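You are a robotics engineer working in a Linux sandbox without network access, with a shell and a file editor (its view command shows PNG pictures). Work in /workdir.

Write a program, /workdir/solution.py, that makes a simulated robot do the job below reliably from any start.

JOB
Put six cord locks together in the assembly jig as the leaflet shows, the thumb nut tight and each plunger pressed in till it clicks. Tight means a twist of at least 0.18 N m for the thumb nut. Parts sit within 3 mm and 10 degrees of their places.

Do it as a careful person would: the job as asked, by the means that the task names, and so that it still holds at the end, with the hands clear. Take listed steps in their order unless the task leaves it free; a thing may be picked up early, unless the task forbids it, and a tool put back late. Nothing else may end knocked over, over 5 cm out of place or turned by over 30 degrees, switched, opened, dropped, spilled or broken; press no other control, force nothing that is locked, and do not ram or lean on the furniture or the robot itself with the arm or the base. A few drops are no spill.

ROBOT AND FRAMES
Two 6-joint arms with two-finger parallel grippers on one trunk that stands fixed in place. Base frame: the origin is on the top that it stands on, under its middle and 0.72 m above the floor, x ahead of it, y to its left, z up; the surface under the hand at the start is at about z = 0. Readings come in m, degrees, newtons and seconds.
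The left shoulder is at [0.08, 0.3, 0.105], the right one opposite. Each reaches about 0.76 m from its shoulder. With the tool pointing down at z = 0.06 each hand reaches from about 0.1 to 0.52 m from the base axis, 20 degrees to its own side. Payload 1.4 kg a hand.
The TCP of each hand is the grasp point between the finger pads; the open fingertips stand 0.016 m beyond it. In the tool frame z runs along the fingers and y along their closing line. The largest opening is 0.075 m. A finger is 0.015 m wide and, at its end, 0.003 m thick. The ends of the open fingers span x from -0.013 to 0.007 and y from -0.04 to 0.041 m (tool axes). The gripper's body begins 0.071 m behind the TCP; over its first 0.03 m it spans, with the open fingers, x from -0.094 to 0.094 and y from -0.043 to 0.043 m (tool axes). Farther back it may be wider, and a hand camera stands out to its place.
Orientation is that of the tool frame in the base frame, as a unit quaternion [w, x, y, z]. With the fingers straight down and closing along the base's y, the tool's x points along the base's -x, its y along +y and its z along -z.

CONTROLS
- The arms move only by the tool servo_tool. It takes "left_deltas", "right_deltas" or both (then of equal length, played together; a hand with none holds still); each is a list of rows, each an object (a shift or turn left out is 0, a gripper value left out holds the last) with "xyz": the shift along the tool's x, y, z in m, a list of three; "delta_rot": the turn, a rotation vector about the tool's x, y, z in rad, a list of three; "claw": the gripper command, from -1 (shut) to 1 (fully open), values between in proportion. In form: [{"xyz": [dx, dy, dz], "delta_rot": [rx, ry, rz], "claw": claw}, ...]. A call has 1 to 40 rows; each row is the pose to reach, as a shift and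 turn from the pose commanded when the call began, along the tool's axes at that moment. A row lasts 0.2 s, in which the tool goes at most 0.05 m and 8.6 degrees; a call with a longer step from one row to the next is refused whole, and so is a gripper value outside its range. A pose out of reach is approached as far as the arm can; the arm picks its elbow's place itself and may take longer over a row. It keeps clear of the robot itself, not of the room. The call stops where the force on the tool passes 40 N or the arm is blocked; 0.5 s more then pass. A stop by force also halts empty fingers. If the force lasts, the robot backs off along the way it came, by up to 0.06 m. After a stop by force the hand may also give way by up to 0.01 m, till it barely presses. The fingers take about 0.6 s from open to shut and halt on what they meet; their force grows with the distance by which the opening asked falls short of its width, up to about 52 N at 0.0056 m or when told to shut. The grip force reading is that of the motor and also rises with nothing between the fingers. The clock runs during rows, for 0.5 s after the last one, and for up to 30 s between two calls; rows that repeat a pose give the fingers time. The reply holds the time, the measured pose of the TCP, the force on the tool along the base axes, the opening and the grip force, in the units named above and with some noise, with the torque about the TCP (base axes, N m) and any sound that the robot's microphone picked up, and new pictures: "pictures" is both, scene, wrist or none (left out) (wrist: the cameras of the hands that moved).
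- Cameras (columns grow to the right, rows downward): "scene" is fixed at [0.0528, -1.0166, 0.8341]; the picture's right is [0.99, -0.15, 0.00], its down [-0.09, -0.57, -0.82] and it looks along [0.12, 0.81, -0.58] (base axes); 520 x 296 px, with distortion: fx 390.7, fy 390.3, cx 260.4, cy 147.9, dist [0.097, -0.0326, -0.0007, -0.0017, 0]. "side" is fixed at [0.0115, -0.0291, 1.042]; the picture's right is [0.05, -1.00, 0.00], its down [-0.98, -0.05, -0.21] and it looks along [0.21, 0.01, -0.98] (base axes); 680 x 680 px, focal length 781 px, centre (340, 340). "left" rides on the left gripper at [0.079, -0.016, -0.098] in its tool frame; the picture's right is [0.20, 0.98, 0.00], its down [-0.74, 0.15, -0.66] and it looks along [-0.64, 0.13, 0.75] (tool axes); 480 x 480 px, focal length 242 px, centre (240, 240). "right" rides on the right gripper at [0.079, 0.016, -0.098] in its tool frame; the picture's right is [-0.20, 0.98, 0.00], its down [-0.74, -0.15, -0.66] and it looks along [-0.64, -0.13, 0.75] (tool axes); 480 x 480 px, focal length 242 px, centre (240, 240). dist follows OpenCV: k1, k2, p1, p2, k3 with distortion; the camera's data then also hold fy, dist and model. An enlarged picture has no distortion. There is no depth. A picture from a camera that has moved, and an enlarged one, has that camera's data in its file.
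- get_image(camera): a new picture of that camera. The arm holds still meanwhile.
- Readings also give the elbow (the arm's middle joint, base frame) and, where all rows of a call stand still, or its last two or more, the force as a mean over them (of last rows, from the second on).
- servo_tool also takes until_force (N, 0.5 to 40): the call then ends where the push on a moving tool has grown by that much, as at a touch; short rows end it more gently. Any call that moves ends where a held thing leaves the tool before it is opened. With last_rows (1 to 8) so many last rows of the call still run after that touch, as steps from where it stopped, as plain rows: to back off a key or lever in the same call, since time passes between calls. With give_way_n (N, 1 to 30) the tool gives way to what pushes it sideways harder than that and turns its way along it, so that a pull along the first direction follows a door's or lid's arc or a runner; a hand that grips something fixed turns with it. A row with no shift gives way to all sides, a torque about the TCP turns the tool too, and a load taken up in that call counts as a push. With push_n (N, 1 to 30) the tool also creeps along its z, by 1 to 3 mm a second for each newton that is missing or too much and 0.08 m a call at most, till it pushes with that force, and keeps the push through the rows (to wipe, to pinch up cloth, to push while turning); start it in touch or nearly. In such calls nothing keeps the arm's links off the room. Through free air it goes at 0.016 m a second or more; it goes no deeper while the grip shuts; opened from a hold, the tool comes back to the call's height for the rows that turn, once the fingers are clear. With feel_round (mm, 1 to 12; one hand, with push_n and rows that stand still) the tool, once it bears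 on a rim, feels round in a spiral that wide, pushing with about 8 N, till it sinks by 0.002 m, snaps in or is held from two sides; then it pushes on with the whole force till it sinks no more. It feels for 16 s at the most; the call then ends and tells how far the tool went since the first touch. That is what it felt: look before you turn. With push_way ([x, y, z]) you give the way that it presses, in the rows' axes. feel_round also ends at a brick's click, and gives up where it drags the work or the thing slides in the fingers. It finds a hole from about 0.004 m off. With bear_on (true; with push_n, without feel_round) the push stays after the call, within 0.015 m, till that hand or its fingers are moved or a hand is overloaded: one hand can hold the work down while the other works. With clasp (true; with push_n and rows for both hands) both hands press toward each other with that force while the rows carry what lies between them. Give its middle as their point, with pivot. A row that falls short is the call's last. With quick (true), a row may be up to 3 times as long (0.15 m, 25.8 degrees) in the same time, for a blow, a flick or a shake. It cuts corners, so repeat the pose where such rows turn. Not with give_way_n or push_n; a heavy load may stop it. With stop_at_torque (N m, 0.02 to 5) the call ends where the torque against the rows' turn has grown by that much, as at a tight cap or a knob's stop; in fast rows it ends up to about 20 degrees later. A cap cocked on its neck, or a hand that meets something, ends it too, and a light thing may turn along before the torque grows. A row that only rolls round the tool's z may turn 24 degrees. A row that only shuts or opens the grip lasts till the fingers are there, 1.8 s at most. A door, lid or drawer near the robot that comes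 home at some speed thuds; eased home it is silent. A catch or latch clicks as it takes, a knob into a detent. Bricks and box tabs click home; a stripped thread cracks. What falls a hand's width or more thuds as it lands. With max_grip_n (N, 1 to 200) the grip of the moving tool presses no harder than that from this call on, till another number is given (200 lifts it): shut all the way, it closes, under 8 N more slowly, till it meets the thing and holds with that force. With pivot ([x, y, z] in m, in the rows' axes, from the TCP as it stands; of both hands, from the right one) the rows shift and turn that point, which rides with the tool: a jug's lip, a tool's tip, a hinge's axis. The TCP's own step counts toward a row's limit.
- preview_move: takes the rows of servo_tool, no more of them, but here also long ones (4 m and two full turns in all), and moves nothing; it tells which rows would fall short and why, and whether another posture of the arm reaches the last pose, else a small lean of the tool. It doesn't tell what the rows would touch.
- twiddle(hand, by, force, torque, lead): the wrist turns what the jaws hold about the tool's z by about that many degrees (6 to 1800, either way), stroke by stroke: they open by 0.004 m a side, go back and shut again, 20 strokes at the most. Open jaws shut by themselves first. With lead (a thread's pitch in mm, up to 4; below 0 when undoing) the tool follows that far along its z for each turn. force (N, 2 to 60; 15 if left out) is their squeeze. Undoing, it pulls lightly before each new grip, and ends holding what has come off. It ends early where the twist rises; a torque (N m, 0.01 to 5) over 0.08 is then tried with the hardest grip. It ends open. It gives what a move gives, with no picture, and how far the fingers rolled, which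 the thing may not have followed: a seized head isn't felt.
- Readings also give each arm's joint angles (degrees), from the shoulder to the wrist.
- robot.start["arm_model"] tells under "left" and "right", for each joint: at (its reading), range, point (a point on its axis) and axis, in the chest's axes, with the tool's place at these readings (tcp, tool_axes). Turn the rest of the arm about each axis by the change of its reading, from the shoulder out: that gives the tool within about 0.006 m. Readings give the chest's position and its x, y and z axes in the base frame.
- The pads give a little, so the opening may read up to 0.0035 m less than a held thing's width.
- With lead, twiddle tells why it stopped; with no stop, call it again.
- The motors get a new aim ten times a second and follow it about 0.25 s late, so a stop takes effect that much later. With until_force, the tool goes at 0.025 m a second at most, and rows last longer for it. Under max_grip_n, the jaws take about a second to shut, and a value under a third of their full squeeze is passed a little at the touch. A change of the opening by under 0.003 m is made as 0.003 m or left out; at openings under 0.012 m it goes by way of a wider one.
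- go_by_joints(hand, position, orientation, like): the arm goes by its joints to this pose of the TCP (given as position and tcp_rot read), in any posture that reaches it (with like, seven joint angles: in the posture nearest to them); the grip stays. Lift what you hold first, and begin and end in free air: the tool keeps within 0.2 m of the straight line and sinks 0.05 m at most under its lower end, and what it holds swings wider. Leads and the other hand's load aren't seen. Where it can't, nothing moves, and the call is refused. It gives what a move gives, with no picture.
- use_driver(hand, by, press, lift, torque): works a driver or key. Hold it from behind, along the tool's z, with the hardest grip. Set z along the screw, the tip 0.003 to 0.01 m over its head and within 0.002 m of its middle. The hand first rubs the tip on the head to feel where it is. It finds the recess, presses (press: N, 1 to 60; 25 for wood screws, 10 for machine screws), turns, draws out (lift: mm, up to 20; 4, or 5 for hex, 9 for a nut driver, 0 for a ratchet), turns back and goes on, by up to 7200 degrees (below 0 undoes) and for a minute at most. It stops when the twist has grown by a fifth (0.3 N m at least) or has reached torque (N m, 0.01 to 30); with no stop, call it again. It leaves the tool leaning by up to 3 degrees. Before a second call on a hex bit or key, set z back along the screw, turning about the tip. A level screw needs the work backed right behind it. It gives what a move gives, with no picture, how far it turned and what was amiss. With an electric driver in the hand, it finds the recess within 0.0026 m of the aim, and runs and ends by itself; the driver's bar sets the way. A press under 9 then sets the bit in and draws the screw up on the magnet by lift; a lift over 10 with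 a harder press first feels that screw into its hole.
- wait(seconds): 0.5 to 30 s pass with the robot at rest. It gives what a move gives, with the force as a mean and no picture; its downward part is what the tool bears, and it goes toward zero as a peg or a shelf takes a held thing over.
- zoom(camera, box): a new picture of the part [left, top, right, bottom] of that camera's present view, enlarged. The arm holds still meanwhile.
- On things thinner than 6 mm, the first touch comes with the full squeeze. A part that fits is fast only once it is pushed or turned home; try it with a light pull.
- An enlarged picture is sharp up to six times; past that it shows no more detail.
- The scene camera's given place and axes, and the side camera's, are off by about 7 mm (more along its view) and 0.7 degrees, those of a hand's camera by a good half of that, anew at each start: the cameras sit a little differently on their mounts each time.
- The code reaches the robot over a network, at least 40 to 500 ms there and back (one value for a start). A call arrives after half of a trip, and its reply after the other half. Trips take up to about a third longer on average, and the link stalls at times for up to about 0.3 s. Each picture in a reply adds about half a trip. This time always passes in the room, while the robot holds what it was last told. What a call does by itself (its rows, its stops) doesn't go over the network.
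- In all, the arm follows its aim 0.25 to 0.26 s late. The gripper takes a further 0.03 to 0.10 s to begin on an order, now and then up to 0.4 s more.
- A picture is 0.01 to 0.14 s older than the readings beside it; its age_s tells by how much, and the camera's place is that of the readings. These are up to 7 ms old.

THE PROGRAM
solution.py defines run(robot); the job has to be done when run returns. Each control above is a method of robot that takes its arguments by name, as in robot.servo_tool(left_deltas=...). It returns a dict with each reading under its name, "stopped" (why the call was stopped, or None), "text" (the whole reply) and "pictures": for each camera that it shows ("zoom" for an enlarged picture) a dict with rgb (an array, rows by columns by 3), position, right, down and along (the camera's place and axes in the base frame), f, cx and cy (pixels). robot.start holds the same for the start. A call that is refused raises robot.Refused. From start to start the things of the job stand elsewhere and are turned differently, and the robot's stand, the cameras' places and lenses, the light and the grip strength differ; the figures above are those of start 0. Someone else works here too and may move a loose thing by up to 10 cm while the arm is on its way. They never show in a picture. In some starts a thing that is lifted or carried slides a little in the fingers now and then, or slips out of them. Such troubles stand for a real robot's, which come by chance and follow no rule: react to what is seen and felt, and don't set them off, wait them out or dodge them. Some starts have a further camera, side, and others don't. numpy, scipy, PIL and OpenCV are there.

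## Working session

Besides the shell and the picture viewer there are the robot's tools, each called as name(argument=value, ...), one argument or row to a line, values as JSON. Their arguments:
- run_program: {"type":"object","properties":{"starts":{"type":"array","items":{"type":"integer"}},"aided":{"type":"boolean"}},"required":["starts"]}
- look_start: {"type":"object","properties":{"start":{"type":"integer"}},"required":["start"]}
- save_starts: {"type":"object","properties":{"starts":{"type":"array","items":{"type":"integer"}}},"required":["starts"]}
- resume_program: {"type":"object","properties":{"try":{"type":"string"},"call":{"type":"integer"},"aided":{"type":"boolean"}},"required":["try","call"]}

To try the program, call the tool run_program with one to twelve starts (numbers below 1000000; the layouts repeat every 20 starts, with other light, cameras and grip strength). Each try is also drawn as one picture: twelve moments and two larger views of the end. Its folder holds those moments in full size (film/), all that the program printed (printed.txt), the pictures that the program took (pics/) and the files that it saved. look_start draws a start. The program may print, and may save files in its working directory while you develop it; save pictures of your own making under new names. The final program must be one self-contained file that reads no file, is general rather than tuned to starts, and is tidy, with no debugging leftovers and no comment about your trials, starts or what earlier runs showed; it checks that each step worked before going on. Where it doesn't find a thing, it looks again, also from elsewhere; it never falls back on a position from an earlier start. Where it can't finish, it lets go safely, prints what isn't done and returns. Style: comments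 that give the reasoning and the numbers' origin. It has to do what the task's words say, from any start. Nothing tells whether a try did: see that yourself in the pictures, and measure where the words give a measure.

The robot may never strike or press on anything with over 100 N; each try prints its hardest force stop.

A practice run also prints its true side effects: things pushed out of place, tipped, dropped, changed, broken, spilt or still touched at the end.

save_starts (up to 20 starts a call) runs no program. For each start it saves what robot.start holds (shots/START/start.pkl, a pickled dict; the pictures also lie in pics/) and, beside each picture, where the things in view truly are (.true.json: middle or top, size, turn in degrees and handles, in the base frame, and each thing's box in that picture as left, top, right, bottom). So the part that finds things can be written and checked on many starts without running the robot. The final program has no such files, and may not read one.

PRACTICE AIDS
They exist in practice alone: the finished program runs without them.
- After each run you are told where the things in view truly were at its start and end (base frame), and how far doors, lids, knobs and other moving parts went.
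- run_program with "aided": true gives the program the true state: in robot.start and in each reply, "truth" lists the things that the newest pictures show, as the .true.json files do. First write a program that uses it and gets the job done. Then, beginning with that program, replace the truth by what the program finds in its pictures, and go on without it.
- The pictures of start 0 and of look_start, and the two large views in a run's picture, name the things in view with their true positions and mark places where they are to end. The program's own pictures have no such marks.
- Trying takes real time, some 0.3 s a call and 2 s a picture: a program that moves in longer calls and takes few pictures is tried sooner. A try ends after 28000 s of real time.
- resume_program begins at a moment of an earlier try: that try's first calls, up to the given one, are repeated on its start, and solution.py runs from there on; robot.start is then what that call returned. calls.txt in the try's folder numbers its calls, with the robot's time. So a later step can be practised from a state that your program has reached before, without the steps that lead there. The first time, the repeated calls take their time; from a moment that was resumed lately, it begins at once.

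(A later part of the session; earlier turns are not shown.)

```bash
cd /workdir && cat src/i_scene.py src/j_plan.py
```

```text
# ---------------------------------------------------------------------------------------------
# What stands where, and how much room an arm has
# ---------------------------------------------------------------------------------------------

MAST = np.vstack([beads([0, 0, 0], [0, 0, 40], 54), beads([0, 0, 100], [0, 0, 600], 24)])
SURELY_CLEAR = 18       # of the robot itself, in the scale of body_room
TUBE_HEIGHT = 74        # the sample tubes are 66 mm high, and nothing else near them is higher
LEAFLET_LEAN = .44      # mm back for each mm up; the stands lean a little more than that


def solid(place, half_x, half_y, corner, top):
    """An upright block with round corners, as one row of numbers."""
    return np.r_[origin(place)[:2], yaw_of(place), half_x, half_y, corner, top]


def beside(solids, points):
    """The level distance from each point to each block; negative inside."""
    return level_distance(np.atleast_2d(solids).T, points[..., :1], points[..., 1:2])


def level_distance(blocks, x, y):
    middle_x, middle_y, yaw, half_x, half_y, corner, _ = blocks
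    dx, dy = x - middle_x, y - middle_y
    u = abs(dx * np.cos(yaw) + dy * np.sin(yaw)) - half_x + corner
    v = abs(dy * np.cos(yaw) - dx * np.sin(yaw)) - half_y + corner
    return np.hypot(np.maximum(u, 0), np.maximum(v, 0)) + np.minimum(np.maximum(u, v), 0) - corner


def solid_around(points):
    (x, y), size, angle = cv2.minAreaRect(points[:, :2].astype(np.float32))
    half = np.array(size) / 2
    blocks = [solid(flat(x, y, angle * DEG), *half, share * half.min(), points[:, 2].max())
              for share in (1, .5, 0)]
    return next(block for block in blocks if beside(block, points).max() < .8)


def distance_field(occupied):
    """For each cell of 2 mm, how far it is outside the occupied cells (negative inside)."""
    out, within = (cv2.distanceTransform(m.astype(np.uint8), cv2.DIST_L2, 5) for m in (~occupied, occupied))
    return np.clip(2 * (out - within), -99, 99)


class Part:
    def __init__(self, shape, place):
        self.shape, self.place = shape, place
        self.station = None     # where along the jig it sits as the leaflet wants it
        self.fast = False       # tight, or clicked in
        self.failures = 0

    @property
    def fitted(self):
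        return self.station is not None

    @property
    def place(self):
        return self._place

    @place.setter
    def place(self, place):
        self._place, self.middle = place, carry(place, self.shape.middle)[0]
        self.solids = [solid_around(carry(place, hull)) for hull in self.shape.hulls]


class Scene:
    def __init__(self, fixtures):
        self.fixtures, self.parts = fixtures, []
        self.tubes = self.walls = self.side_wall = None
        self.daring = 0     # how much of the margin to the stands is given up for the present move

    @property
    def jig(self):
        return self.fixtures['jig']

    def solids(self, without=()):
        """The jig with its tabs, posts, pins and stud, the trays, the arms' plates, the parts."""
        rows = [solid(self.fixtures[name], width / 2, long / 2, 0, top)
                for name, (width, long, top) in FIXTURES.items()]
        on_jig = [(0, 10, 10, 10, POST_TOP), (0, 3, 3, 3, STUD_TIP)]
        for end in (-1, 1):
            on_jig += [(128 * end, 6.5, 6.5, 6.5, POST_TOP), (128 * end, 3, 3, 3, PIN_TIP),
                       (150 * end, 12, 10, 0, 5), (150 * end, 5, 5, 5, 8)]
            rows.append(solid(flat(60, 300 * end, 0), 35, 101, 0, 5))
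        rows += [solid(self.jig @ shift(y * Y), *rest) for y, *rest in on_jig]
        return np.array(rows + [s for part in self.parts if part not in without for s in part.solids])

    def floor(self, point):
        """The height of what a loose part would rest on there. None fits within 2 mm of a wall."""
        solids = self.solids([part for part in self.parts if part.shape is not BAR])
        top = solids[beside(solids, point) < 2, 6].max(initial=0)
        for name, places, depth in (('jig', POCKETS, SEAT - FOOT_DROP), ('ball tray', TRAY_POCKETS, 5)):
            pockets = carry(self.fixtures[name], np.outer(places, Y))
            if top < POST_TOP and length(pockets[:, :2] - point[:2]).min() < 9:
                return depth
        return top

    def credible(self, view, shape, place):
        """Whether this can be a loose part: it is none of those in the jig, nor a dark socket."""
        middle, eye = carry(place, shape.middle)[0], origin(view.camera)
        ends = carry(place, [0 * Z, PLUNGER_LENGTH * Z])
        behind = ends + (ends - eye) * (ends[:, 2:] - BAR_TOP) / (eye[2] - ends[:, 2:])
        return not any(part.shape is shape and length((part.middle - middle)[:2]) < 6
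                       or part.shape is BALL and shape is PLUNGER
                       and length((behind - part.middle)[:, :2]).max() < 9
                       for part in self.parts if part.fitted)

    def off_walls(self, shape, place):
        """A pose that reaches into a fixture's side is a little wrong: this moves it out."""
        middle, points = carry(place, shape.middle), carry(place, shape.points)
        for block in self.solids([part for part in self.parts if part.shape is not BAR]):
            depth = -beside(block, points[points[:, 2] < block[6] - 1]).min(initial=0)
            if 0 < depth < 3 and beside(block, middle) > 0:
                way = beside(block, middle + np.eye(3)) - beside(block, middle - np.eye(3))
                place = shift(depth * unit(way[:, 0])) @ place
        return place

    def map_tall_things(self, views):
        """What hides the mat from every view, at the bench and 50 mm above it, is that high."""
        points = map_points(2, 0)
        unknown = (beside(self.solids(), points).min(-1) > 2) & (points[..., 0] > 60)
        feet, heads = ((unknown & (least_unlike_mat(views, points + z * Z) > .1)).astype(np.uint8)
                       for z in (2, 50))
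        # Wide patches that run off the far side of the map are the leaflets' stands.
        wide = cv2.morphologyEx(feet, cv2.MORPH_OPEN, np.ones((17, 17)))
        _, labels = cv2.connectedComponents(wide)
        walls = np.isin(labels, labels[:, -1][labels[:, -1] > 0])
        self.walls = distance_field(np.logical_or.accumulate(walls, axis=1))
        heads &= cv2.dilate(feet & (self.walls > 4), disc(8)) & (self.walls > 4)
        tall = cv2.morphologyEx(heads, cv2.MORPH_OPEN, disc(6)) | wide & (self.walls > 4)
        # Green and clear things stand among them too, so the gaps between them count as taken.
        self.tubes = distance_field(cv2.morphologyEx(tall, cv2.MORPH_CLOSE, disc(30)) > 0)
        # On the left the mat ends at a wall, which may run 3 degrees askew.
        x, y = np.meshgrid(np.arange(100, 451, 50.), np.arange(400, 900, 2.))
        beyond = (least_unlike_mat(views, np.dstack([x, y, 0 * x])) > .1).astype(np.uint8)
        self.side_wall = np.percentile(y[cv2.erode(beyond, np.ones((21, 1))).argmax(0), 0], 75) - 20 - 10

    def off_tall_things(self, points):
        cells = (points[..., :2] - MAP_CORNER) / 2
        mapped = sample(np.minimum(self.tubes, self.walls), cells, cv2.BORDER_REPLICATE)
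        return np.minimum(mapped, self.side_wall - points[..., 1])

    def free_spots(self, solids, feet):
        """A dozen well separated places with the most bare bench around them, in easy reach."""
        points = map_points(10, 0).reshape(-1, 3)
        out = np.min([length(points - foot) for foot in feet], 0)
        points = points[(out > 170) & (out < 420) & (points[:, 0] > 110) & (abs(points[:, 1]) < 420)]
        free = np.min([beside(solids, points).min(1), self.off_tall_things(points) - 30,
                       length(points) - 100], 0)
        spots = []
        while len(spots) < 12 and free.max() > 18:
            spots.append(points[free.argmax()])
            free[length(points - spots[-1]) < 85] = 0
        return np.array(spots)

    def room(self, balls, solids):
        """How far each set of balls stays off everything. Heights are surer than level places,
        and touching a top does no harm, so a gap above something counts threefold."""
        x, y, z, radius = balls.reshape(-1, 4).T.astype(np.float32, order='C')
        low = z - radius

        def off(field, x):
            cells = (np.stack([x, y], -1) - MAP_CORNER) / 2
            return sample(field, cells, cv2.BORDER_REPLICATE) - radius - 4

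        tubes = np.maximum(off(self.tubes, x), low - TUBE_HEIGHT)
        stands = off(self.walls, x - LEAFLET_LEAN * z) + np.minimum(self.daring, .6 * radius)
        gaps = np.min([tubes, stands, self.side_wall - y - radius, 6 * (low - radius / 6)], 0)
        near = np.flatnonzero(low < solids[:, 6].max() + 5)
        blocks = solids.astype(np.float32)[:, :, None]
        span = np.hypot(blocks[:, 3], blocks[:, 4]) + 15 + radius[near]
        block, ball = np.nonzero((low[near] < blocks[:, 6] + 5) & (abs(x[near] - blocks[:, 0]) < span)
                                 & (abs(y[near] - blocks[:, 1]) < span))
        blocks, ball = blocks[block, :, 0].T, near[ball]
        level, above = level_distance(blocks, x[ball], y[ball]), z[ball] - blocks[6]
        gap = np.hypot(np.maximum(level, 0), np.maximum(above, 0)) + np.minimum(np.maximum(level, above), 0)
        np.minimum.at(gaps, ball, np.maximum(gap - radius[ball], 3 * (above - radius[ball])))
        return np.minimum(gaps.reshape(balls.shape[:-1]).min(-1), 15)

    def sight_room(self, point, cameras):
        """How far each camera's line of sight to a point stays off what stands around it."""
        line = point + unit(origin(cameras) - point)[..., None, :] * np.r_[0:40:3, 40:100:8][:, None]
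        solids = self.solids()
        return self.room(np.concatenate([line, np.ones(line.shape[:-1] + (1,))], -1),
                         solids[beside(solids, point) > 0])


def least_unlike_mat(views, points):
    """For each point, the least that any view there differs from the mat, by its colour or by being
    far darker than a shadow; 1 if unseen."""
    least = np.ones(points.shape[:-1], np.float32)
    for view in views:
        near = length(points - origin(view.camera)) < 420
        red, blue, light = view.tints()
        darkness = ramp(cv2.morphologyEx(light, cv2.MORPH_CLOSE, np.ones((41, 41))) - light, .5, 4)
        likeness = np.maximum(1 - np.hypot(red, blue) - darkness, .1) * view.open_part(3)
        least[near] = np.minimum(least[near], 1 - sample(likeness, view.pixels(points[near])))
    return least


def arm_balls(arm, joints):
    """The palm, the camera's stalk, the wrist with the forearm, and the upper arm with its foot."""
    links = [arm.foot @ link for link in link_poses(joints)]
    tool = links[5] @ TOOL_AT_ZERO
    return (moved(tool, np.vstack([palm(), [-20, 0, -20, 30]])), moved(tool, camera_stalk(arm.side)),
            np.concatenate([moved(links[3], WRIST), moved(links[2], FOREARM)], -2),
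            np.concatenate([moved(links[0], UPPER_ARM[:2]), moved(links[1], UPPER_ARM[2:])], -2))


def body_room(arm, joints):
    """Room to the robot itself. preview_move shows that the robot keeps its palm up to 50 mm off
    its upper arm and 20 mm off the mast; the gaps are scaled so that 10 is mostly enough."""
    hand, camera, forearm, upper_arm = arm_balls(arm, joints)
    other = np.vstack(arm_balls(arm, PARKED * arm.mirror)) * [1, -1, 1, 1]
    moving = np.concatenate([hand[..., ::2, :], camera[..., -1:, :], forearm], -2)
    room = np.min([(separation(hand, upper_arm) - 10) / 4, separation(camera, upper_arm) + 3,
                   separation(moving, MAST) / 2.5, separation(moving, other[::2]) - 25], 0)
    for refused in arm.refused:
        room[(room <= SURELY_CLEAR) & (abs(joints - refused).max(-1) < 12 * DEG)] = 0
    for bump in arm.bumps:
        room[abs(joints - bump)[..., :3].max(-1) < 4 * DEG] = 0
    return room
# ---------------------------------------------------------------------------------------------
# Planning: ways, viewpoints, grasps
# ---------------------------------------------------------------------------------------------

NO_LOAD = np.zeros((0, 4))


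def arm_room(scene, solids, arm, joints, gap, load=NO_LOAD):
    """The room that the whole arm and its load have in each posture; -99 where it is out of reach."""
    room = np.full(len(joints), -99.)
    possible = joint_room(joints) > 2 * DEG
    if possible.any():
        joints = joints[possible]
        hand = np.vstack([fingers(gap), palm(), camera_stalk(arm.side), load])
        balls = np.concatenate([moved(arm.tool_at(joints), hand), arm_balls(arm, joints)[2]], -2)
        room[possible] = np.minimum(scene.room(balls, solids), 2 * body_room(arm, joints) - 10)
    return room


def plan_way(scene, solids, arm, goal, gap, load=NO_LOAD):
    """The lowest clear way to a posture: up by the shoulder, across, and down again.
    What is carried low doesn't bounce far if it slips."""
    if joint_room(goal) <= 2 * DEG:
        raise Trouble(f"the {arm.hand} arm can't get there")
    start, ways = np.clip(arm.joints, LOWEST + 2.1 * DEG, HIGHEST - 2.1 * DEG), []
    at_ends = arm_room(scene, solids, arm, np.array([start, goal]), gap, load).min()
    drawn_in = np.r_[(start[0] + goal[0]) / 2, PARKED[1:5], (start[5] + goal[5]) / 2]
    for detour, lift in itertools.product(([], [drawn_in], [PARKED * arm.mirror]), (0, 3, 6, 10, 15, 22)):
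        rise = np.eye(6)[1] * -lift * DEG
        stops = [start] + ([start + rise] + detour + [goal + rise] if lift else detour) + [goal]
        way = np.vstack([joint_steps(a, b) for a, b in zip(stops, stops[1:])])
        fine = np.linspace(way[:-1], way[1:], 4, endpoint=False).reshape(-1, 6)
        rooms = arm_room(scene, solids, arm, fine, gap, load)
        if rooms.min() < np.clip(at_ends - 1, 4, 10):
            ways.append((rooms, way))
        elif arm.allows(way):
            return way
    for rooms, way in sorted(ways, key=lambda entry: np.exp(-entry[0] / 2).sum()):     # the least tight
        if rooms.min() > min(at_ends - 3, 2) and arm.allows(way):
            return way
    raise Trouble(f'the {arm.hand} arm has no clear way')


def sight_cost(scene, cameras, point, side):
    """How poor a view of a point is: far, with things between, or not from the side that is asked
    for (a direction; None for any steep one)."""
    rays = origin(cameras) - point
    slant = np.arccos(unit(rays) @ (Z if side is None else side)) / DEG
    cost = length(rays) / 30 + (np.maximum(slant - 15, 0) / 5 if side is None else slant / 3)
    return cost + 8 * ramp(scene.sight_room(point, cameras), 6, -2)


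def plan_look(scene, arms, point, side):
    """The arm and posture for a close and open view of a point."""
    yaw, lean, pitch, ahead, below = grid(np.arange(0, 360, 20) * DEG, np.array([0, 15, 30]) * DEG,
                                          [0, -25 * DEG], [45, 0], [62, 85, 112])
    choices = []
    for arm in arms:
        outward = unit(np.cross(point - origin(arm.foot), Z))
        tools = (shift(point) @ turn(outward, lean) @ turn(Z, yaw) @ turn(Y, pitch) @ TOOL_DOWN
                 @ shift(-np.c_[ahead, 0 * ahead, below]))
        joints = arm.joints_for(tools)
        cost = sight_cost(scene, tools @ arm.mount(), point, side) + abs(joints - arm.joints).max(1)
        choices += [(c, arm, j) for c, j in zip(cost, joints) if joint_room(j) > 3 * DEG]
    solids = scene.solids()
    for _, arm, joints in sorted(choices, key=lambda choice: choice[0]):
        if arm_room(scene, solids, arm, joints[None], WIDEST)[0] >= 10:
            return arm, joints
    raise Trouble('no hand gets a view there')


HOVER = 22          # a hand comes straight down, and leaves straight up, by this much
LEAST_SPARE = 5     # open fingers stand at least this much wider than the part
REGRASP = 6         # what setting a part down on the way costs, in the units of hand_cost


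class Grips:
    """Every way to pinch a part: the tool's pose in the part's frame, the width, how poor it is."""

    def __init__(self, shape, rests, *pinches):
        self.rests = rests      # how it may be set down on the way, upright first
        tools, costs = [], []
        for frames, pitches, offsets, depth, cost in pinches:
            # The fingers close along a frame's y and reach past its origin by the depth.
            index, pitch, flip, offset = grid(range(len(frames)), pitches, [0, np.pi], offsets)
            tools.append(np.array(frames)[index] @ turn(Y, pitch * DEG) @ turn(Z, flip) @ TOOL_DOWN
                         @ shift(np.outer(-offset, X) + (depth - TIP) * Z))
            costs.append(cost + abs(offset - offsets[0]) / 6)
        self.tools, self.costs = np.vstack(tools), np.concatenate(costs)
        self.widths = np.ptp(self.tools[:, :3, 1] @ shape.points.T, axis=1).round()


def spun(height, *spins):
    return [flat(0, 0, spin * DEG, height) for spin in spins]


ALL_ROUND, ALL_SPINS = range(0, 360, 3), range(0, 180, 15)
UPRIGHT, END_TO_END = np.eye(4), turn(X, 90 * DEG)
GRIPS = {
    BALL: Grips(BALL, [UPRIGHT, *turn(X, [90 * DEG, -90 * DEG])],
                (spun(0, 0), range(-24, 25, 3), [0, -3, 3], 0, 0),      # by its flats
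                (spun(0, 0), ALL_ROUND, [0, -3, 3], 3, 0),
                (spun(0, 45, 68, 90, 112, 135), ALL_ROUND, [0, -3, 3], 3.5, 2),
                ([END_TO_END], range(0, 360, 15), [0], 4, 2)),
    PLUNGER: Grips(PLUNGER, [UPRIGHT, *turn(Y, [84 * DEG, -84 * DEG]), *turn(X, [79 * DEG, -79 * DEG])],
                   (spun(HEAD, 0, 90), ALL_ROUND, [0, -3.5, 3.5], 3, 0),    # by its head
                   (spun(HEAD, 30, 60, 120, 150), [0], [0], 3, 2),
                   ([shift(10.6 * Z) @ END_TO_END], range(0, 360, 15), [0], 3, 4)),
    SPRING: Grips(SPRING, [UPRIGHT, *turn(Y, [90 * DEG, -90 * DEG])],
                  (spun(3.2, *ALL_SPINS), range(-30, 31, 6), [2, -2], 1.8, 0),
                  (spun(3, 0) + spun(0, 0), ALL_ROUND, [0, -4.5, 4.5], 1.6, 1),
                  ([END_TO_END], range(0, 360, 15), [0], 2, 4)),
    NUT: Grips(NUT, [UPRIGHT, *turn(Y, [90 * DEG, -90 * DEG])],
               (spun(11, *ALL_SPINS), range(-24, 25, 6), [0], 4, 0),
               (spun(11, 0, 90), ALL_ROUND, [0], 4, 1)),
    BAR: Grips(BAR, [UPRIGHT], *[([flat(0, y, 90 * DEG, -4)], range(-24, 25, 6), [0], 3.5, abs(y) / 8)
                                 for y in range(-45, 46, 15)])}


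def rough_grips(part, luck):
    """Pinches from above, leaning any way, that will do to get a part out of an awkward place."""
    level = pose(part.place[:3, :3].T, part.shape.middle) @ np.array(spun(0, *ALL_SPINS))
    grips = Grips(part.shape, [pose(part.place[:3, :3])],
                  *[(level @ turn(X, lean * DEG), range(-30, 31, 15), [0, -4, 4], depth,
                     abs(lean) / 8 + 3 - depth)
                    for lean in np.arange(-24, 25, 8) + luck.uniform(-4, 4) for depth in (3, 1.5, 0)])
    grips.costs += (grips.widths - grips.widths.min()) / 2      # the fingers turn a part to its narrow side
    return grips


# One pick and one release. 'last' tells that the release is the part's place in the jig.
Move = namedtuple('Move', 'cost arm grip width release last')


def headroom(tools):
    """How far the hand could sink before the fingertips are 1.2 mm, or its body 5 mm, off the bench."""
    balls = np.vstack([fingers(20), palm(), camera_stalk(1), camera_stalk(-1)])
    return (tools[:, 2, :3] @ balls[:, :3].T - 7 / 6 * balls[:, 3]).min(1) + tools[:, 2, 3] - 1


def hand_cost(scene, solids, arm, tools, widths):
    """How awkward it is to pick or release in these poses; infinite where it can't be done."""
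    costs = np.full(len(tools), np.inf)
    down = np.flatnonzero(tools[:, 2, 2] < -.5)
    down = down[headroom(tools[down]) > -.5]
    for width in np.unique(widths[down]):
        some = down[widths[down] == width]
        joints = arm.joints_for(tools[some])
        slack = np.minimum(joint_room(joints), joint_room(arm.joints_for(shift(HOVER * Z) @ tools[some])))
        some, joints, slack = (values[slack > 3 * DEG] for values in (some, joints, slack))
        room = np.minimum(arm_room(scene, solids, arm, joints, width + LEAST_SPARE),
                          scene.room(moved(tools[some], fingers(width)), solids) + 1)
        costs[some] = np.where(room > .5, 12 / np.maximum(room, .5) + 10 * DEG / slack, np.inf)
    return costs


def gentle_releases(shape, rest, grips):
    """How to set a part down at the origin with each grip: its pose when let go, and the cost.
    Where the hand would meet the bench, the part is left leaning a little, or a little above it."""
    leans = np.array([0, -5, 5, -10, 10, -15, 15])
    places, costs = [], []
    for lean in leans:
        turns = pose((rest @ grips @ turn(Y, lean * DEG) @ inverse(grips))[:, :3, :3])
        place = laid_down(shape, turns, np.zeros(3), .3)
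        drop = np.maximum(.5 - headroom(place @ grips), 0)
        places.append(shift(np.outer(drop, Z)) @ place)
        costs.append((lean / 5) ** 2 + (drop / 1.5) ** 2 + 100 * abs((rest @ grips)[:, 2, 1]) ** 2)
    best = np.argmin(costs, 0), np.arange(len(grips))
    return np.array(places)[best], np.array(costs)[best]


class Transfer:
    """Plans how one part gets to its place, if need be by way of free spots on the bench."""

    def __init__(self, scene, arms, part, goals, luck):
        self.scene, self.arms, self.part, self.luck = scene, arms, part, luck
        self.solids, self.grips, scene.daring = scene.solids([part]), GRIPS[part.shape], 0
        self.spots = scene.free_spots(self.solids, [origin(arm.foot) for arm in arms])
        self.endings = {arm: self.best_endings(arm, goals) for arm in arms}

    def cost(self, arm, places, chosen):
        tools = places @ self.grips.tools[chosen]
        costs = hand_cost(self.scene, self.solids, arm, tools, self.grips.widths[chosen])
        # After failures the choice is shaken up, so that the same thing isn't tried for ever.
        return costs + 1 + tools[:, 2, 2] + self.part.failures * self.luck.random(len(costs))

    def pick_cost(self, arm, place, chosen):
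        """For picking up, it also counts whether the hand's camera sees the part, and from above."""
        costs = self.cost(arm, place, chosen) + self.grips.costs[chosen]
        if (possible := np.isfinite(costs)).any():
            cameras = place @ self.grips.tools[chosen][possible] @ arm.mount()
            middle = carry(place, self.part.shape.middle)[0]
            costs[possible] += (8 * ramp(self.scene.sight_room(middle, cameras), 4, -1)
                                + 6 * ramp(unit(origin(cameras) - middle)[:, 2], .55, .25))
        return costs

    def best_endings(self, arm, goals):
        """For each grip, the best of the goals (pairs of pose and cost) and what it costs."""
        shape, slant = self.part.shape, 180 - tilt_of(self.grips.tools) / DEG
        costs = np.full((len(goals), len(slant)), np.inf)
        for row, (goal, cost) in zip(costs, goals):
            # Closing across the jig, the camera looks along it and sees both its long rims.
            askew = abs(self.grips.tools[:, :3, 1] @ goal[:3, :3].T @ self.scene.jig[:3, 1])
            chosen = np.flatnonzero((slant < (1 if shape is NUT else 25))
                                    & (askew < (.3 if shape in (NUT, SPRING) else 2)))
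            row[chosen] = cost + self.cost(arm, goal, chosen) + (slant / 6 + 3 * askew)[chosen]
        return np.array([goal for goal, _ in goals])[costs.argmin(0)], costs.min(0)

    def direct_moves(self, place):
        grips = self.grips
        for arm, (goals, endings) in self.endings.items():
            chosen = np.flatnonzero(np.isfinite(endings))
            costs = self.pick_cost(arm, place, chosen) + endings[chosen]
            if np.isfinite(costs).any():
                k = chosen[costs.argmin()]
                yield Move(costs.min(), arm, grips.tools[k], grips.widths[k], goals[k], True)

    def staging_moves(self, place, rests):
        """Moves that set the part down elsewhere, each with the pose it will come to rest in."""
        grips, shape = self.grips, self.part.shape
        spot, yaw = grid(range(len(self.spots)), np.arange(0, 360, 30) * DEG)
        stages = flat(*self.spots[spot, :2].T, yaw)
        for arm in self.arms:
            picks = self.pick_cost(arm, place, slice(None))
            chosen = np.flatnonzero(np.isfinite(picks))
            for rest in rests if len(chosen) else ():
                releases, costs = gentle_releases(shape, rest, grips.tools[chosen])
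                costs += picks[chosen]
                for k in [k for k in np.argsort(costs)[:4] if costs[k] < 30]:
                    totals = (costs[k] + self.cost(arm, stages @ releases[k], np.full(len(stages), chosen[k]))
                              + length(origin(stages) - origin(place)) / 400)
                    for n in np.flatnonzero(np.isfinite(totals)):
                        yield (Move(totals[n] + REGRASP, arm, grips.tools[chosen[k]], grips.widths[chosen[k]],
                                    stages[n] @ releases[k], False),
                               stages[n] @ laid_down(shape, rest[None], np.zeros(3), 0)[0])

    def first_moves(self, place, stops):
        """Moves that begin a way with so many stops, each with the cost of the whole way."""
        if stops == 0:
            return list(self.direct_moves(place))
        options = self.staging_moves(place, self.grips.rests[:1] if stops == 1 else self.grips.rests)
        moves, tried = [], []
        for move, resting in sorted(options, key=lambda option: option[0].cost):
            if not any(np.allclose(resting, other, atol=.6) for other in tried):
                tried.append(resting)
                if onward := [later.cost for later in self.first_moves(resting, stops - 1)]:
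                    moves.append(move._replace(cost=move.cost + min(onward)))
            if len(moves) == 4 or len(tried) == 40 // stops:
                break
        return moves

    def rough_moves(self):
        """If nothing else helps, the margins shrink: the soft wrist lets the fingers brush past what
        is beside the part, and the palm is 20 mm narrower than its balls, so it fits between the stands."""
        for daring in (0, 6, 12, 12):
            self.scene.daring, self.grips = daring, rough_grips(self.part, self.luck)
            if moves := [move for move, _ in self.staging_moves(self.part.place, self.grips.rests)]:
                return moves
            self.solids[:, 3:6] = np.maximum(self.solids[:, 3:6] - .8, 0)
        return []

    def lies_free(self):
        middle = self.part.middle
        return beside(self.solids, middle).min() > 25 and self.scene.off_tall_things(middle) > 55

    def plan(self):
        moves = []
        for stops in range(3):
            moves += self.first_moves(self.part.place, stops)
            if any(move.cost < 16 * (stops + 1) for move in moves):
                break
        if not moves or self.part.failures > 2 and not self.lies_free() and self.luck.random() < .4:
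            moves = self.rough_moves() or moves
        if not moves:
            raise Trouble(f'no hand can get at the {self.part.shape.name}')
        return min(moves, key=lambda move: move.cost)
```

```bash
cd /workdir && cat src/k_bench.py src/l_hands.py
```

```text
# ---------------------------------------------------------------------------------------------
# Looking round the bench
# ---------------------------------------------------------------------------------------------

# Postures of the left arm (the right one mirrors them) from which its half of the bench is seen
# from several sides. In them and between them it stays 95 mm above the bench and off the stands.
SURVEY = np.array([
    [8, -30, 38, -14, 20, -60], [-42, -10, 34, -6, 28, -74], [-4, -24, 36, -8, 26, -80],
    [-10, 22, 4, -24, 36, -90], [-42, 20, 0, -10, 42, -106], [-56, 40, -38, -6, 8, -52],
    [-74, -2, 24, -8, 10, -54], [-68, -27, 27, -14, 4, 100], [-18, -22, 38, -14, -20, 62],
    [4, -12, 40, -44, -42, 108], [-58, -4, 22, -26, -18, 94], [-34, 38, -38, -6, -8, 110],
    [2, 24, -6, -10, -40, 88], [12, 18, -2, -14, -14, 80]]) * DEG


def find_bar(views):
    blue = top_view(views, map(blueness, views), map_points(2, BAR_HEIGHT))
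    score, *place = best_rectangle(blue, 1 - blue, 2, *np.ptp(BAR.points, axis=0)[:2])
    if score < .2:
        raise Trouble("the keeper bar isn't to be seen")
    return flat(*place, BAR_HEIGHT)


def specks(unlike):
    """How far each small spot stands out from what is around it. The mat shows through a spring."""
    rise = cv2.morphologyEx(smooth(np.minimum(unlike, .3), 1.8), cv2.MORPH_TOPHAT, np.ones((15, 15)))
    return cv2.dilate(rise * (rise == cv2.dilate(rise, disc(9))), disc(3))


class Bench:
    """The two arms and what they know of the bench. One arm works while the other is parked."""

    def __init__(self, robot):
        self.robot = robot
        self.arms = [Arm(robot, hand) for hand in SIDE]
        self.calibration = self.scene = None
        self.surveys = 0
        self.stains = np.zeros(MAP_SIZE[::-1], bool)    # patches that turned out to be no part

    def make_way_for(self, arm):
        for other in self.arms:
            if other is not arm:
                self.park(other)

    def travel(self, arm, joints, gap=None, load=NO_LOAD, without=()):
        """The fingers make the way at the narrower of their present gap and the new one."""
        self.make_way_for(arm)
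        if gap and gap < arm.gap - 3:
            arm.set_fingers(gap)
        arm.follow(plan_way(self.scene, self.scene.solids(without), arm, joints, arm.gap, load), gap)

    def park(self, arm):
        parked = PARKED * arm.mirror
        if abs(arm.joints - parked).max() > 4 * DEG:
            arm.follow(plan_way(self.scene, self.scene.solids(), arm, parked, arm.gap)
                       if self.scene else joint_steps(arm.joints, parked))

    def survey(self, fingertips=None):
        """Pictures of the whole bench. Close-ups of the fingertips go into a dict, if one is given."""
        views = []
        self.surveys += 1       # each takes its close-ups from other postures than the last
        for arm in self.arms:
            self.make_way_for(None)
            for count, joints in enumerate(SURVEY * arm.mirror):
                arm.follow(joint_steps(arm.joints, joints), WIDEST, pictures='wrist')
                views.append(View(arm, arm.reply['pictures'][arm.hand]))
                if fingertips is not None and count % 2 == self.surveys % 2:
                    for side, mark in TIP_MARKS.items():
                        column, row = (views[-1].pixels(carry(views[-1].tool, mark))[0] - 40).round()
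                        box = [int(edge) for edge in (column, row, column + 80, row + 80)]
                        fingertips.setdefault((arm, side), []).append(arm.view(box))
            arm.follow(joint_steps(arm.joints, PARKED * arm.mirror))
        return views

    def get_bearings(self):
        fingertips = {}
        views = self.survey(fingertips)
        note('SURVEY', self, views, fingertips)
        self.calibration = Calibration(self.arms, views, fingertips)
        self.calibration.fit()
        scene = Scene(self.calibration.fixtures)
        scene.parts.append(Part(BAR, find_bar(views)))
        scene.map_tall_things(views)
        self.scene = scene
        self.search(views, origin(self.arms[1].tool))
        if self.missing():      # it may have been moved meanwhile
            self.search(self.survey(), origin(scene.jig))

    def face(self, point, side):
        """Turns a hand's camera on a point, as nearly as can be from that side. Returns the arm."""
        for arm in self.arms:
            camera = arm.tool @ arm.mount()
            x, y, z = carry(inverse(camera), point)[0]
            in_picture = abs(x) < .8 * z and -.8 * z < y < -.28 * z     # clear above the fingers
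            if in_picture and sight_cost(self.scene, camera[None], point, side)[0] < 10:
                return arm
        arm, joints = plan_look(self.scene, self.arms, point, side)
        self.travel(arm, joints, WIDEST)
        return arm

    def look(self, point, side=None):
        return self.face(point, side).close_up(point, 46)

    def look_round(self, point):
        views = []
        for side in (None, *unit(np.array([[-1, 1, 1.2], [1, 1, 1.2], [1, -1, 1.2], [-1, -1, 1.2]]))):
            with suppress(Trouble):
                views.append(self.look(point, side))
        return views

    def missing(self):
        return [shape for shape, places in PLACES.items()
                if sum(part.shape is shape for part in self.scene.parts) < len(places)]

    def inspect(self, point, reach=12):
        """Looks closely for a missing part near a point, notes it, and tells whether it was there."""
        scene, floor = self.scene, self.scene.floor(point)
        # On the keeper bar, a dark part stands out from the holes only when seen aslant.
        side = unit(Z + .6 * scene.jig[:3, 1]) if floor > POST_TOP else None
        try:
            view = self.look(np.r_[point[:2], floor + 7], side)
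        except Trouble:
            return False
        shape, place, share = recognise(view, point, floor, WAYS_TO_LIE, reach, scene.credible)
        if shape and scene.floor(Part(shape, place).middle) != floor:
            point = Part(shape, place).middle
            shape, place, share = recognise(view, point, scene.floor(point), [shape], reach, scene.credible)
        if shape is BALL and BALL in self.missing() and (share < .7 or tilt_of(place) > DEG):
            views = self.look_round(origin(place)) or [view]
            place = rolled_ball(views, origin(place))
            note('rolled', origin(place), tilt_of(place) / DEG, self.robot.near('ball', origin(place)), views=(views, BALL, place))
        note('inspect', point, floor, shape and (shape.name, Part(shape, place).middle, tilt_of(place) // DEG, round(share, 2)), view=(view, shape, place))
        if shape in self.missing():
            part = Part(shape, scene.off_walls(shape, place))
            if all(length((part.middle - other.middle)[:2]) > 6
                   for other in scene.parts if other.shape is part.shape):
                scene.parts.append(part)
                return True
        return False

    def inspect_all(self, spots):
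        for spot in spots:
            if self.missing():
                self.inspect(spot)

    def unexplained(self, marked):
        """Points in the marked patches (a 1 mm map) that no known thing accounts for."""
        points, left = map_points(1, 0)[marked], np.zeros(marked.shape, np.uint8)
        left[marked] = beside(self.scene.solids(), points).min(1) > 2.5
        depth = smooth(cv2.distanceTransform(left, cv2.DIST_L2, 5), 1)
        return map_points(1, 0)[(depth > 1.3) & (depth == cv2.dilate(depth, disc(9)))]

    def inspect_patches(self, marked, at):
        """Goes from patch to patch, one arm's side first, as long as parts are missing."""
        marked = marked & ~self.stains
        while self.missing() and len(spots := self.unexplained(marked)):
            at = min(spots, key=lambda spot: length(spot - at) + 300 * (spot[1] * at[1] < 0))
            apart = length(map_points(1, 0) - at)
            marked &= apart > 8
            if not self.inspect(at, 10):
                self.stains |= apart < 10

    def search(self, views, near, everywhere=False):
        """Finds what is missing, the clearest patches first. Steel doesn't show from afar on pale
        things, so the tray's pockets and the jig's tabs are looked at from close by."""
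        scene, points = self.scene, map_points(1, 4)
        unlike = least_unlike_mat(views, points) * (length(points) > 58) * (points[..., 0] > 10)
        scene.parts = [part for part in scene.parts if part.fitted or part.shape is BAR
                       or unlike[length(points - part.middle * [1, 1, 0]) < 6].max(initial=0) > .06]
        if BAR in self.missing():
            scene.parts.append(Part(BAR, find_bar(views)))
        unlike[unlike > .95] = 0
        aside = scene.off_tall_things(points)
        x, y = points[..., 0], points[..., 1]
        likely = everywhere | (x < 540) & ((x > 118) | (abs(abs(y) - 300) > 125))   # off the arms' plates
        self.inspect_patches((unlike > .085) & (aside > 20) & likely, near)
        self.inspect_patches((specks(unlike) > (.018 if everywhere else .035)) & (aside > 3) & likely, near)
        self.inspect_all(carry(scene.fixtures['ball tray'], np.outer(TRAY_POCKETS, Y)))
        self.inspect_all(carry(scene.jig, [[0, -150, 0], [0, 150, 0]]))
        self.inspect_patches((unlike > .07) & (aside > 3) & likely, near)

    def comb(self):
        """The last resort: a new search, then close-ups all over the jig, the trays and the bar."""
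        self.stains[:] = False
        self.search(self.survey(), origin(self.scene.jig), everywhere=True)
        spots = map_points(20, 0).reshape(-1, 3)
        solids = self.scene.solids([part for part in self.scene.parts if part.shape is not BAR])
        spots = spots[beside(solids, spots).min(1) < 12]
        self.inspect_all(sorted(spots, key=lambda spot: spot[0] < 118))     # the arms' plates last

    def find_again(self, part):
        """Looks for a part that was set down or lost: where it should be, then everywhere."""
        self.scene.parts.remove(part)
        if part.shape is BAR or not self.inspect(part.middle, 14):
            self.search(self.survey(), part.middle)
        if part.shape not in self.missing():
            self.scene.parts[-1].failures = part.failures
# ---------------------------------------------------------------------------------------------
# Picking up, carrying, lining up, letting go
# ---------------------------------------------------------------------------------------------

DOUBT = 3       # a hand knows its place to about 1.5 mm sideways and 0.5 mm in height
SQUEEZE = {BALL: 20, BAR: 30, NUT: 40, SPRING: 10, PLUNGER: 25}     # N
# How deep a part is in its place when it is let go, and how much too high it may be by then.
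ENTRY = {BALL: (6, 5), BAR: (16, 3.5), NUT: (7, 3.5), SPRING: (4.5, 2), PLUNGER: (6, 2.5)}
STIFFNESS = 3       # N for each mm that a hand is pushed off its aim


def raised(poses, height):
    return shift(height * Z) @ poses


def at_height(place, height):
    return raised(place, height - place[2, 3])


def bounding_balls(shape):
    if shape is BAR:
        return np.vstack([beads([x, -133, -5.5], [x, 133, -5.5], 6.5) for x in (-12.5, 0, 12.5)])
    return np.r_[shape.middle, length(shape.points - shape.middle).max()][None]


class Carry:
    """One hand taking one part from where it lies to where a move lets it go."""

    def __init__(self, bench, part, move):
        self.bench, self.part, self.move = bench, part, move
        self.scene, self.arm, self.shape = bench.scene, move.arm, part.shape
        self.held = None        # the part's pose in the tool's frame
        self.picked_at = None
        self.arm.heard_click = False
        self.offset = np.eye(4)     # what the jig's rims show the hand's reading to be off by

    def opening(self, tool):
        """A gap that shares the room fairly between the part and its neighbours."""
        solids = self.scene.solids([self.part])
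        spares = np.arange(3, 13)
        rooms = [self.scene.room(moved(tool, fingers(self.move.width + s)), solids) for s in spares]
        return self.move.width + spares[np.argmax(np.minimum(rooms, spares / 2) + spares / 50)]

    def picture(self, place):
        if self.shape is BAR:
            return self.arm.view()
        return self.arm.close_up(carry(place, self.shape.middle)[0], 42)

    def track(self):
        """Finds the part again below the open hand."""
        view, place = self.picture(self.part.place), self.part.place
        score, place = (1, place) if self.shape is BAR else match(view, self.shape, [place], 7, DOUBT)[0]
        share, place = settled(view, self.shape, place, DOUBT)
        note('track', score, share, origin(place) - origin(self.part.place), view=(view, self.shape, place))
        if score > .42 and share > .3:
            self.part.place = place
        elif self.scene.sight_room(self.part.middle, view.camera) > 2:     # else something hides it
            raise Trouble(f"the {self.shape.name} isn't where it was")

    def home_in(self, height, within):
        """Backlash swallows part of a small move, so the hand looks again after each."""
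        for _ in range(4):
            self.track()
            tool = raised(self.part.place @ self.move.grip, height)
            if length((origin(tool) - origin(self.arm.tool))[:2]) < within:
                break
            self.arm.reach(tool)

    def pick(self):
        arm, part, grip = self.arm, self.part, self.move.grip
        above = arm.joints_for(raised(part.place @ grip, HOVER))
        self.bench.travel(arm, above, self.opening(part.place @ grip))
        self.home_in(HOVER - 4, 1.2)
        arm.reach(raised(part.place @ grip, 2.5), step=8)
        arm.settle(part.place @ grip, .8)
        self.home_in(0, 1.2)
        note('down', origin(arm.tool) - origin(part.place @ grip))
        held = inverse(arm.tool) @ part.place
        arm.set_fingers(0, SQUEEZE[self.shape])
        self.held = shift(Y * (inverse(grip) - held)[1, 3]) @ held      # the fingers centre it
        self.check_hold()
        self.picked_at = arm.tool
        arm.reach(raised(arm.tool, HOVER))
        self.check_hold()

    def check_hold(self):
        """For a move to a free spot any hold will do."""
        if self.arm.gap < 3 or self.move.last and not -4 < self.arm.gap - self.move.width < 2.5:
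            raise Trouble(f"the fingers don't have the {self.shape.name}")

    def fit_hold(self, view, place):
        if self.shape is not BAR:
            place = match(view, self.shape, [place], 4, DOUBT)[0][1]
        spread = [.05, .05, .01] if self.shape is NUT else [1.5, 4, 4]    # the nut's tilt hardly shows
        fit = refine_any_spin if self.move.last else refine
        return fit(view, self.shape, place, spread, DOUBT, view.tool[:3, :3])

    def see_hold(self):
        """Measures how the part sits in the fingers."""
        self.check_hold()
        view = self.picture(self.arm.tool @ self.held)
        place = view.tool @ self.held
        if self.shape is SPRING:
            # A small lean hardly shows, so another one than before has to match clearly better.
            leans = turn(view.tool[:3, 1], np.array([0, -8, 8, -16, 16, -26, 26]) * DEG, origin(place))
            share, place = max(match(view, SPRING, leans @ place, 4, DOUBT),
                               key=lambda found: found[0] - .25 * tilt_of(inverse(place) @ found[1]))
        else:
            swings = turn(view.tool[:3, 1], np.arange(-90, 91, 15) * DEG, carry(place, HEAD * Z)[0]) @ place
            share, place = self.fit_hold(view, place)
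            if self.shape is PLUNGER and share < .6:    # a knock swings it about its round head
                share, place = max((self.fit_hold(view, swing) for swing in swings), key=lambda fit: fit[0])
        note('hold', self.arm.gap, share, carry(inverse(view.tool) @ place - self.held, self.shape.middle)[0], rotation_vector(inverse(view.tool) @ place @ inverse(self.held)) / DEG, view=(view, self.shape, place))
        if share < .3:
            raise Trouble(f'the {self.shape.name} has slid in the fingers')
        self.held = inverse(view.tool) @ place

    def go_over(self, place):
        load = moved(self.held, bounding_balls(self.shape))
        self.bench.travel(self.arm, self.arm.joints_for(self.tool_for(place)), None, load, [self.part])
        self.check_hold()

    def approach(self, place):
        """Goes to a pose over the jig and measures the hold. A spring or a plunger is measured
        just beside the jig, where neither the bar nor a dark ball lies behind it in the picture."""
        if self.shape not in (SPRING, PLUNGER):
            self.go_over(place)
            self.see_hold()
            return
        stops = shift(np.outer([-45, 45, 0], self.scene.jig[:3, 0])) @ place
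        joints = self.arm.joints_for(stops @ inverse(self.held))
        room = arm_room(self.scene, self.scene.solids([self.part]), self.arm, joints, self.arm.gap)
        self.go_over(stops[np.argmax(room.round())])
        self.see_hold()
        if tilt_of(self.held) < 145 * DEG:
            raise Trouble(f'the {self.shape.name} has swung in the fingers')
        self.go_over(place)

    @property
    def place(self):
        return self.offset @ self.arm.tool @ self.held

    def tool_for(self, place):
        """The hand rights a part that sits askew in the fingers, as far as its joints and the bench allow."""
        planned = pose(inverse(self.move.grip)[:3, :3], origin(self.held))
        holds = np.concatenate([[self.held], between(self.held, planned, 6)])
        tools = inverse(self.offset) @ place @ inverse(holds)
        room = np.minimum(joint_room(self.arm.joints_for(tools)) / DEG - 2.5, headroom(tools))
        return tools[np.minimum(room, 0).argmax()]

    def line_up(self, place):
        """Brings the held part to a pose over the jig, going by the jig's rims in the picture.
        A short last step leaves the joints as they will be on the way down."""
        self.arm.reach(self.tool_for(raised(place, 2)))
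        for attempt in range(7):
            self.arm.close_in(self.tool_for(place), max(attempt - 1, 0))
            self.offset = self.bench.calibration.locate(self.arm.view())
            off = origin(self.place) - origin(place)
            note('line', off, rotation_vector(self.place @ inverse(place)) / DEG)
            if length(off[:2]) < .6 and abs(off[2]) < 2:
                break
        self.check_hold()

    def is_at(self, place, slack, free_force):
        """A hand that presses has given way by more than its joints show, so the force counts too."""
        off = origin(self.place) - origin(place)
        note('at', off, self.arm.force - free_force)
        return length(off[:2]) < 2 and off[2] + (self.arm.force - free_force) / STIFFNESS < slack

    def insert(self):
        """Takes the part into its place in the jig and lets it go there."""
        arm, goal, (depth, slack) = self.arm, self.move.release, ENTRY[self.shape]
        for attempt in range(1 if self.shape is NUT else 4):    # a nut that jams tips in the fingers
            self.approach(raised(goal, max(HOVER, depth + 14)))
            self.line_up(raised(goal, depth + 3))
            free_force = arm.force
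            # Many small steps shake a part off a rim; the aim lies a little too low, to press.
            arm.send(arm.joints_for(between(arm.tool, raised(self.tool_for(goal), -1.5), 10)))
            if attempt > 1 and not self.is_at(goal, slack, free_force):
                arm.servo([{}] * 3, push_n=8, feel_round=2, push_way=(-arm.tool[2, :3]).tolist())
                arm.aim, free_force = arm.read, arm.force
                note('feel', arm.reply['text'].split('chest axes')[-1].replace('\n', '|'))
            if self.shape in (BALL, NUT):
                self.see_hold()
            if self.is_at(goal, slack, free_force):
                self.let_go()
                return
            arm.reach(raised(arm.tool, HOVER))
        raise Trouble(f"the {self.shape.name} doesn't go in")

    def let_go(self):
        self.part.place, self.held = self.place, None
        self.arm.set_fingers(max(self.opening(self.arm.tool), self.arm.gap + 4))
        self.arm.reach(raised(self.arm.tool, HOVER))

    def set_down(self):
        self.go_over(raised(self.move.release, HOVER))
        with suppress(Trouble):
            self.see_hold()
        tool = self.tool_for(self.move.release)
        lowest = carry(tool @ self.held, self.shape.points)[:, 2].min()
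        tool = raised(tool, max(.2 - lowest, -headroom(tool[None])[0]))
        with suppress(Trouble):
            for height in (6, 3, 1.5, 0):
                self.arm.reach(raised(tool, height), step=8)
                if self.arm.lag[2] < -2.5:      # it has touched down early
                    self.arm.ease()
                    break
        self.let_go()

    def give_up(self):
        """Frees the hand. What it has lifted and still holds goes back to where it came from."""
        if self.held is None:
            self.arm.reach(raised(self.arm.tool, HOVER))
            return
        if self.picked_at is not None and self.arm.gap > 3:
            with suppress(Trouble):
                self.arm.reach(raised(self.arm.tool, HOVER))
                self.go_over(raised(self.picked_at, HOVER) @ self.held)
                self.arm.reach(raised(self.picked_at, 2), step=4)
        self.let_go()
```

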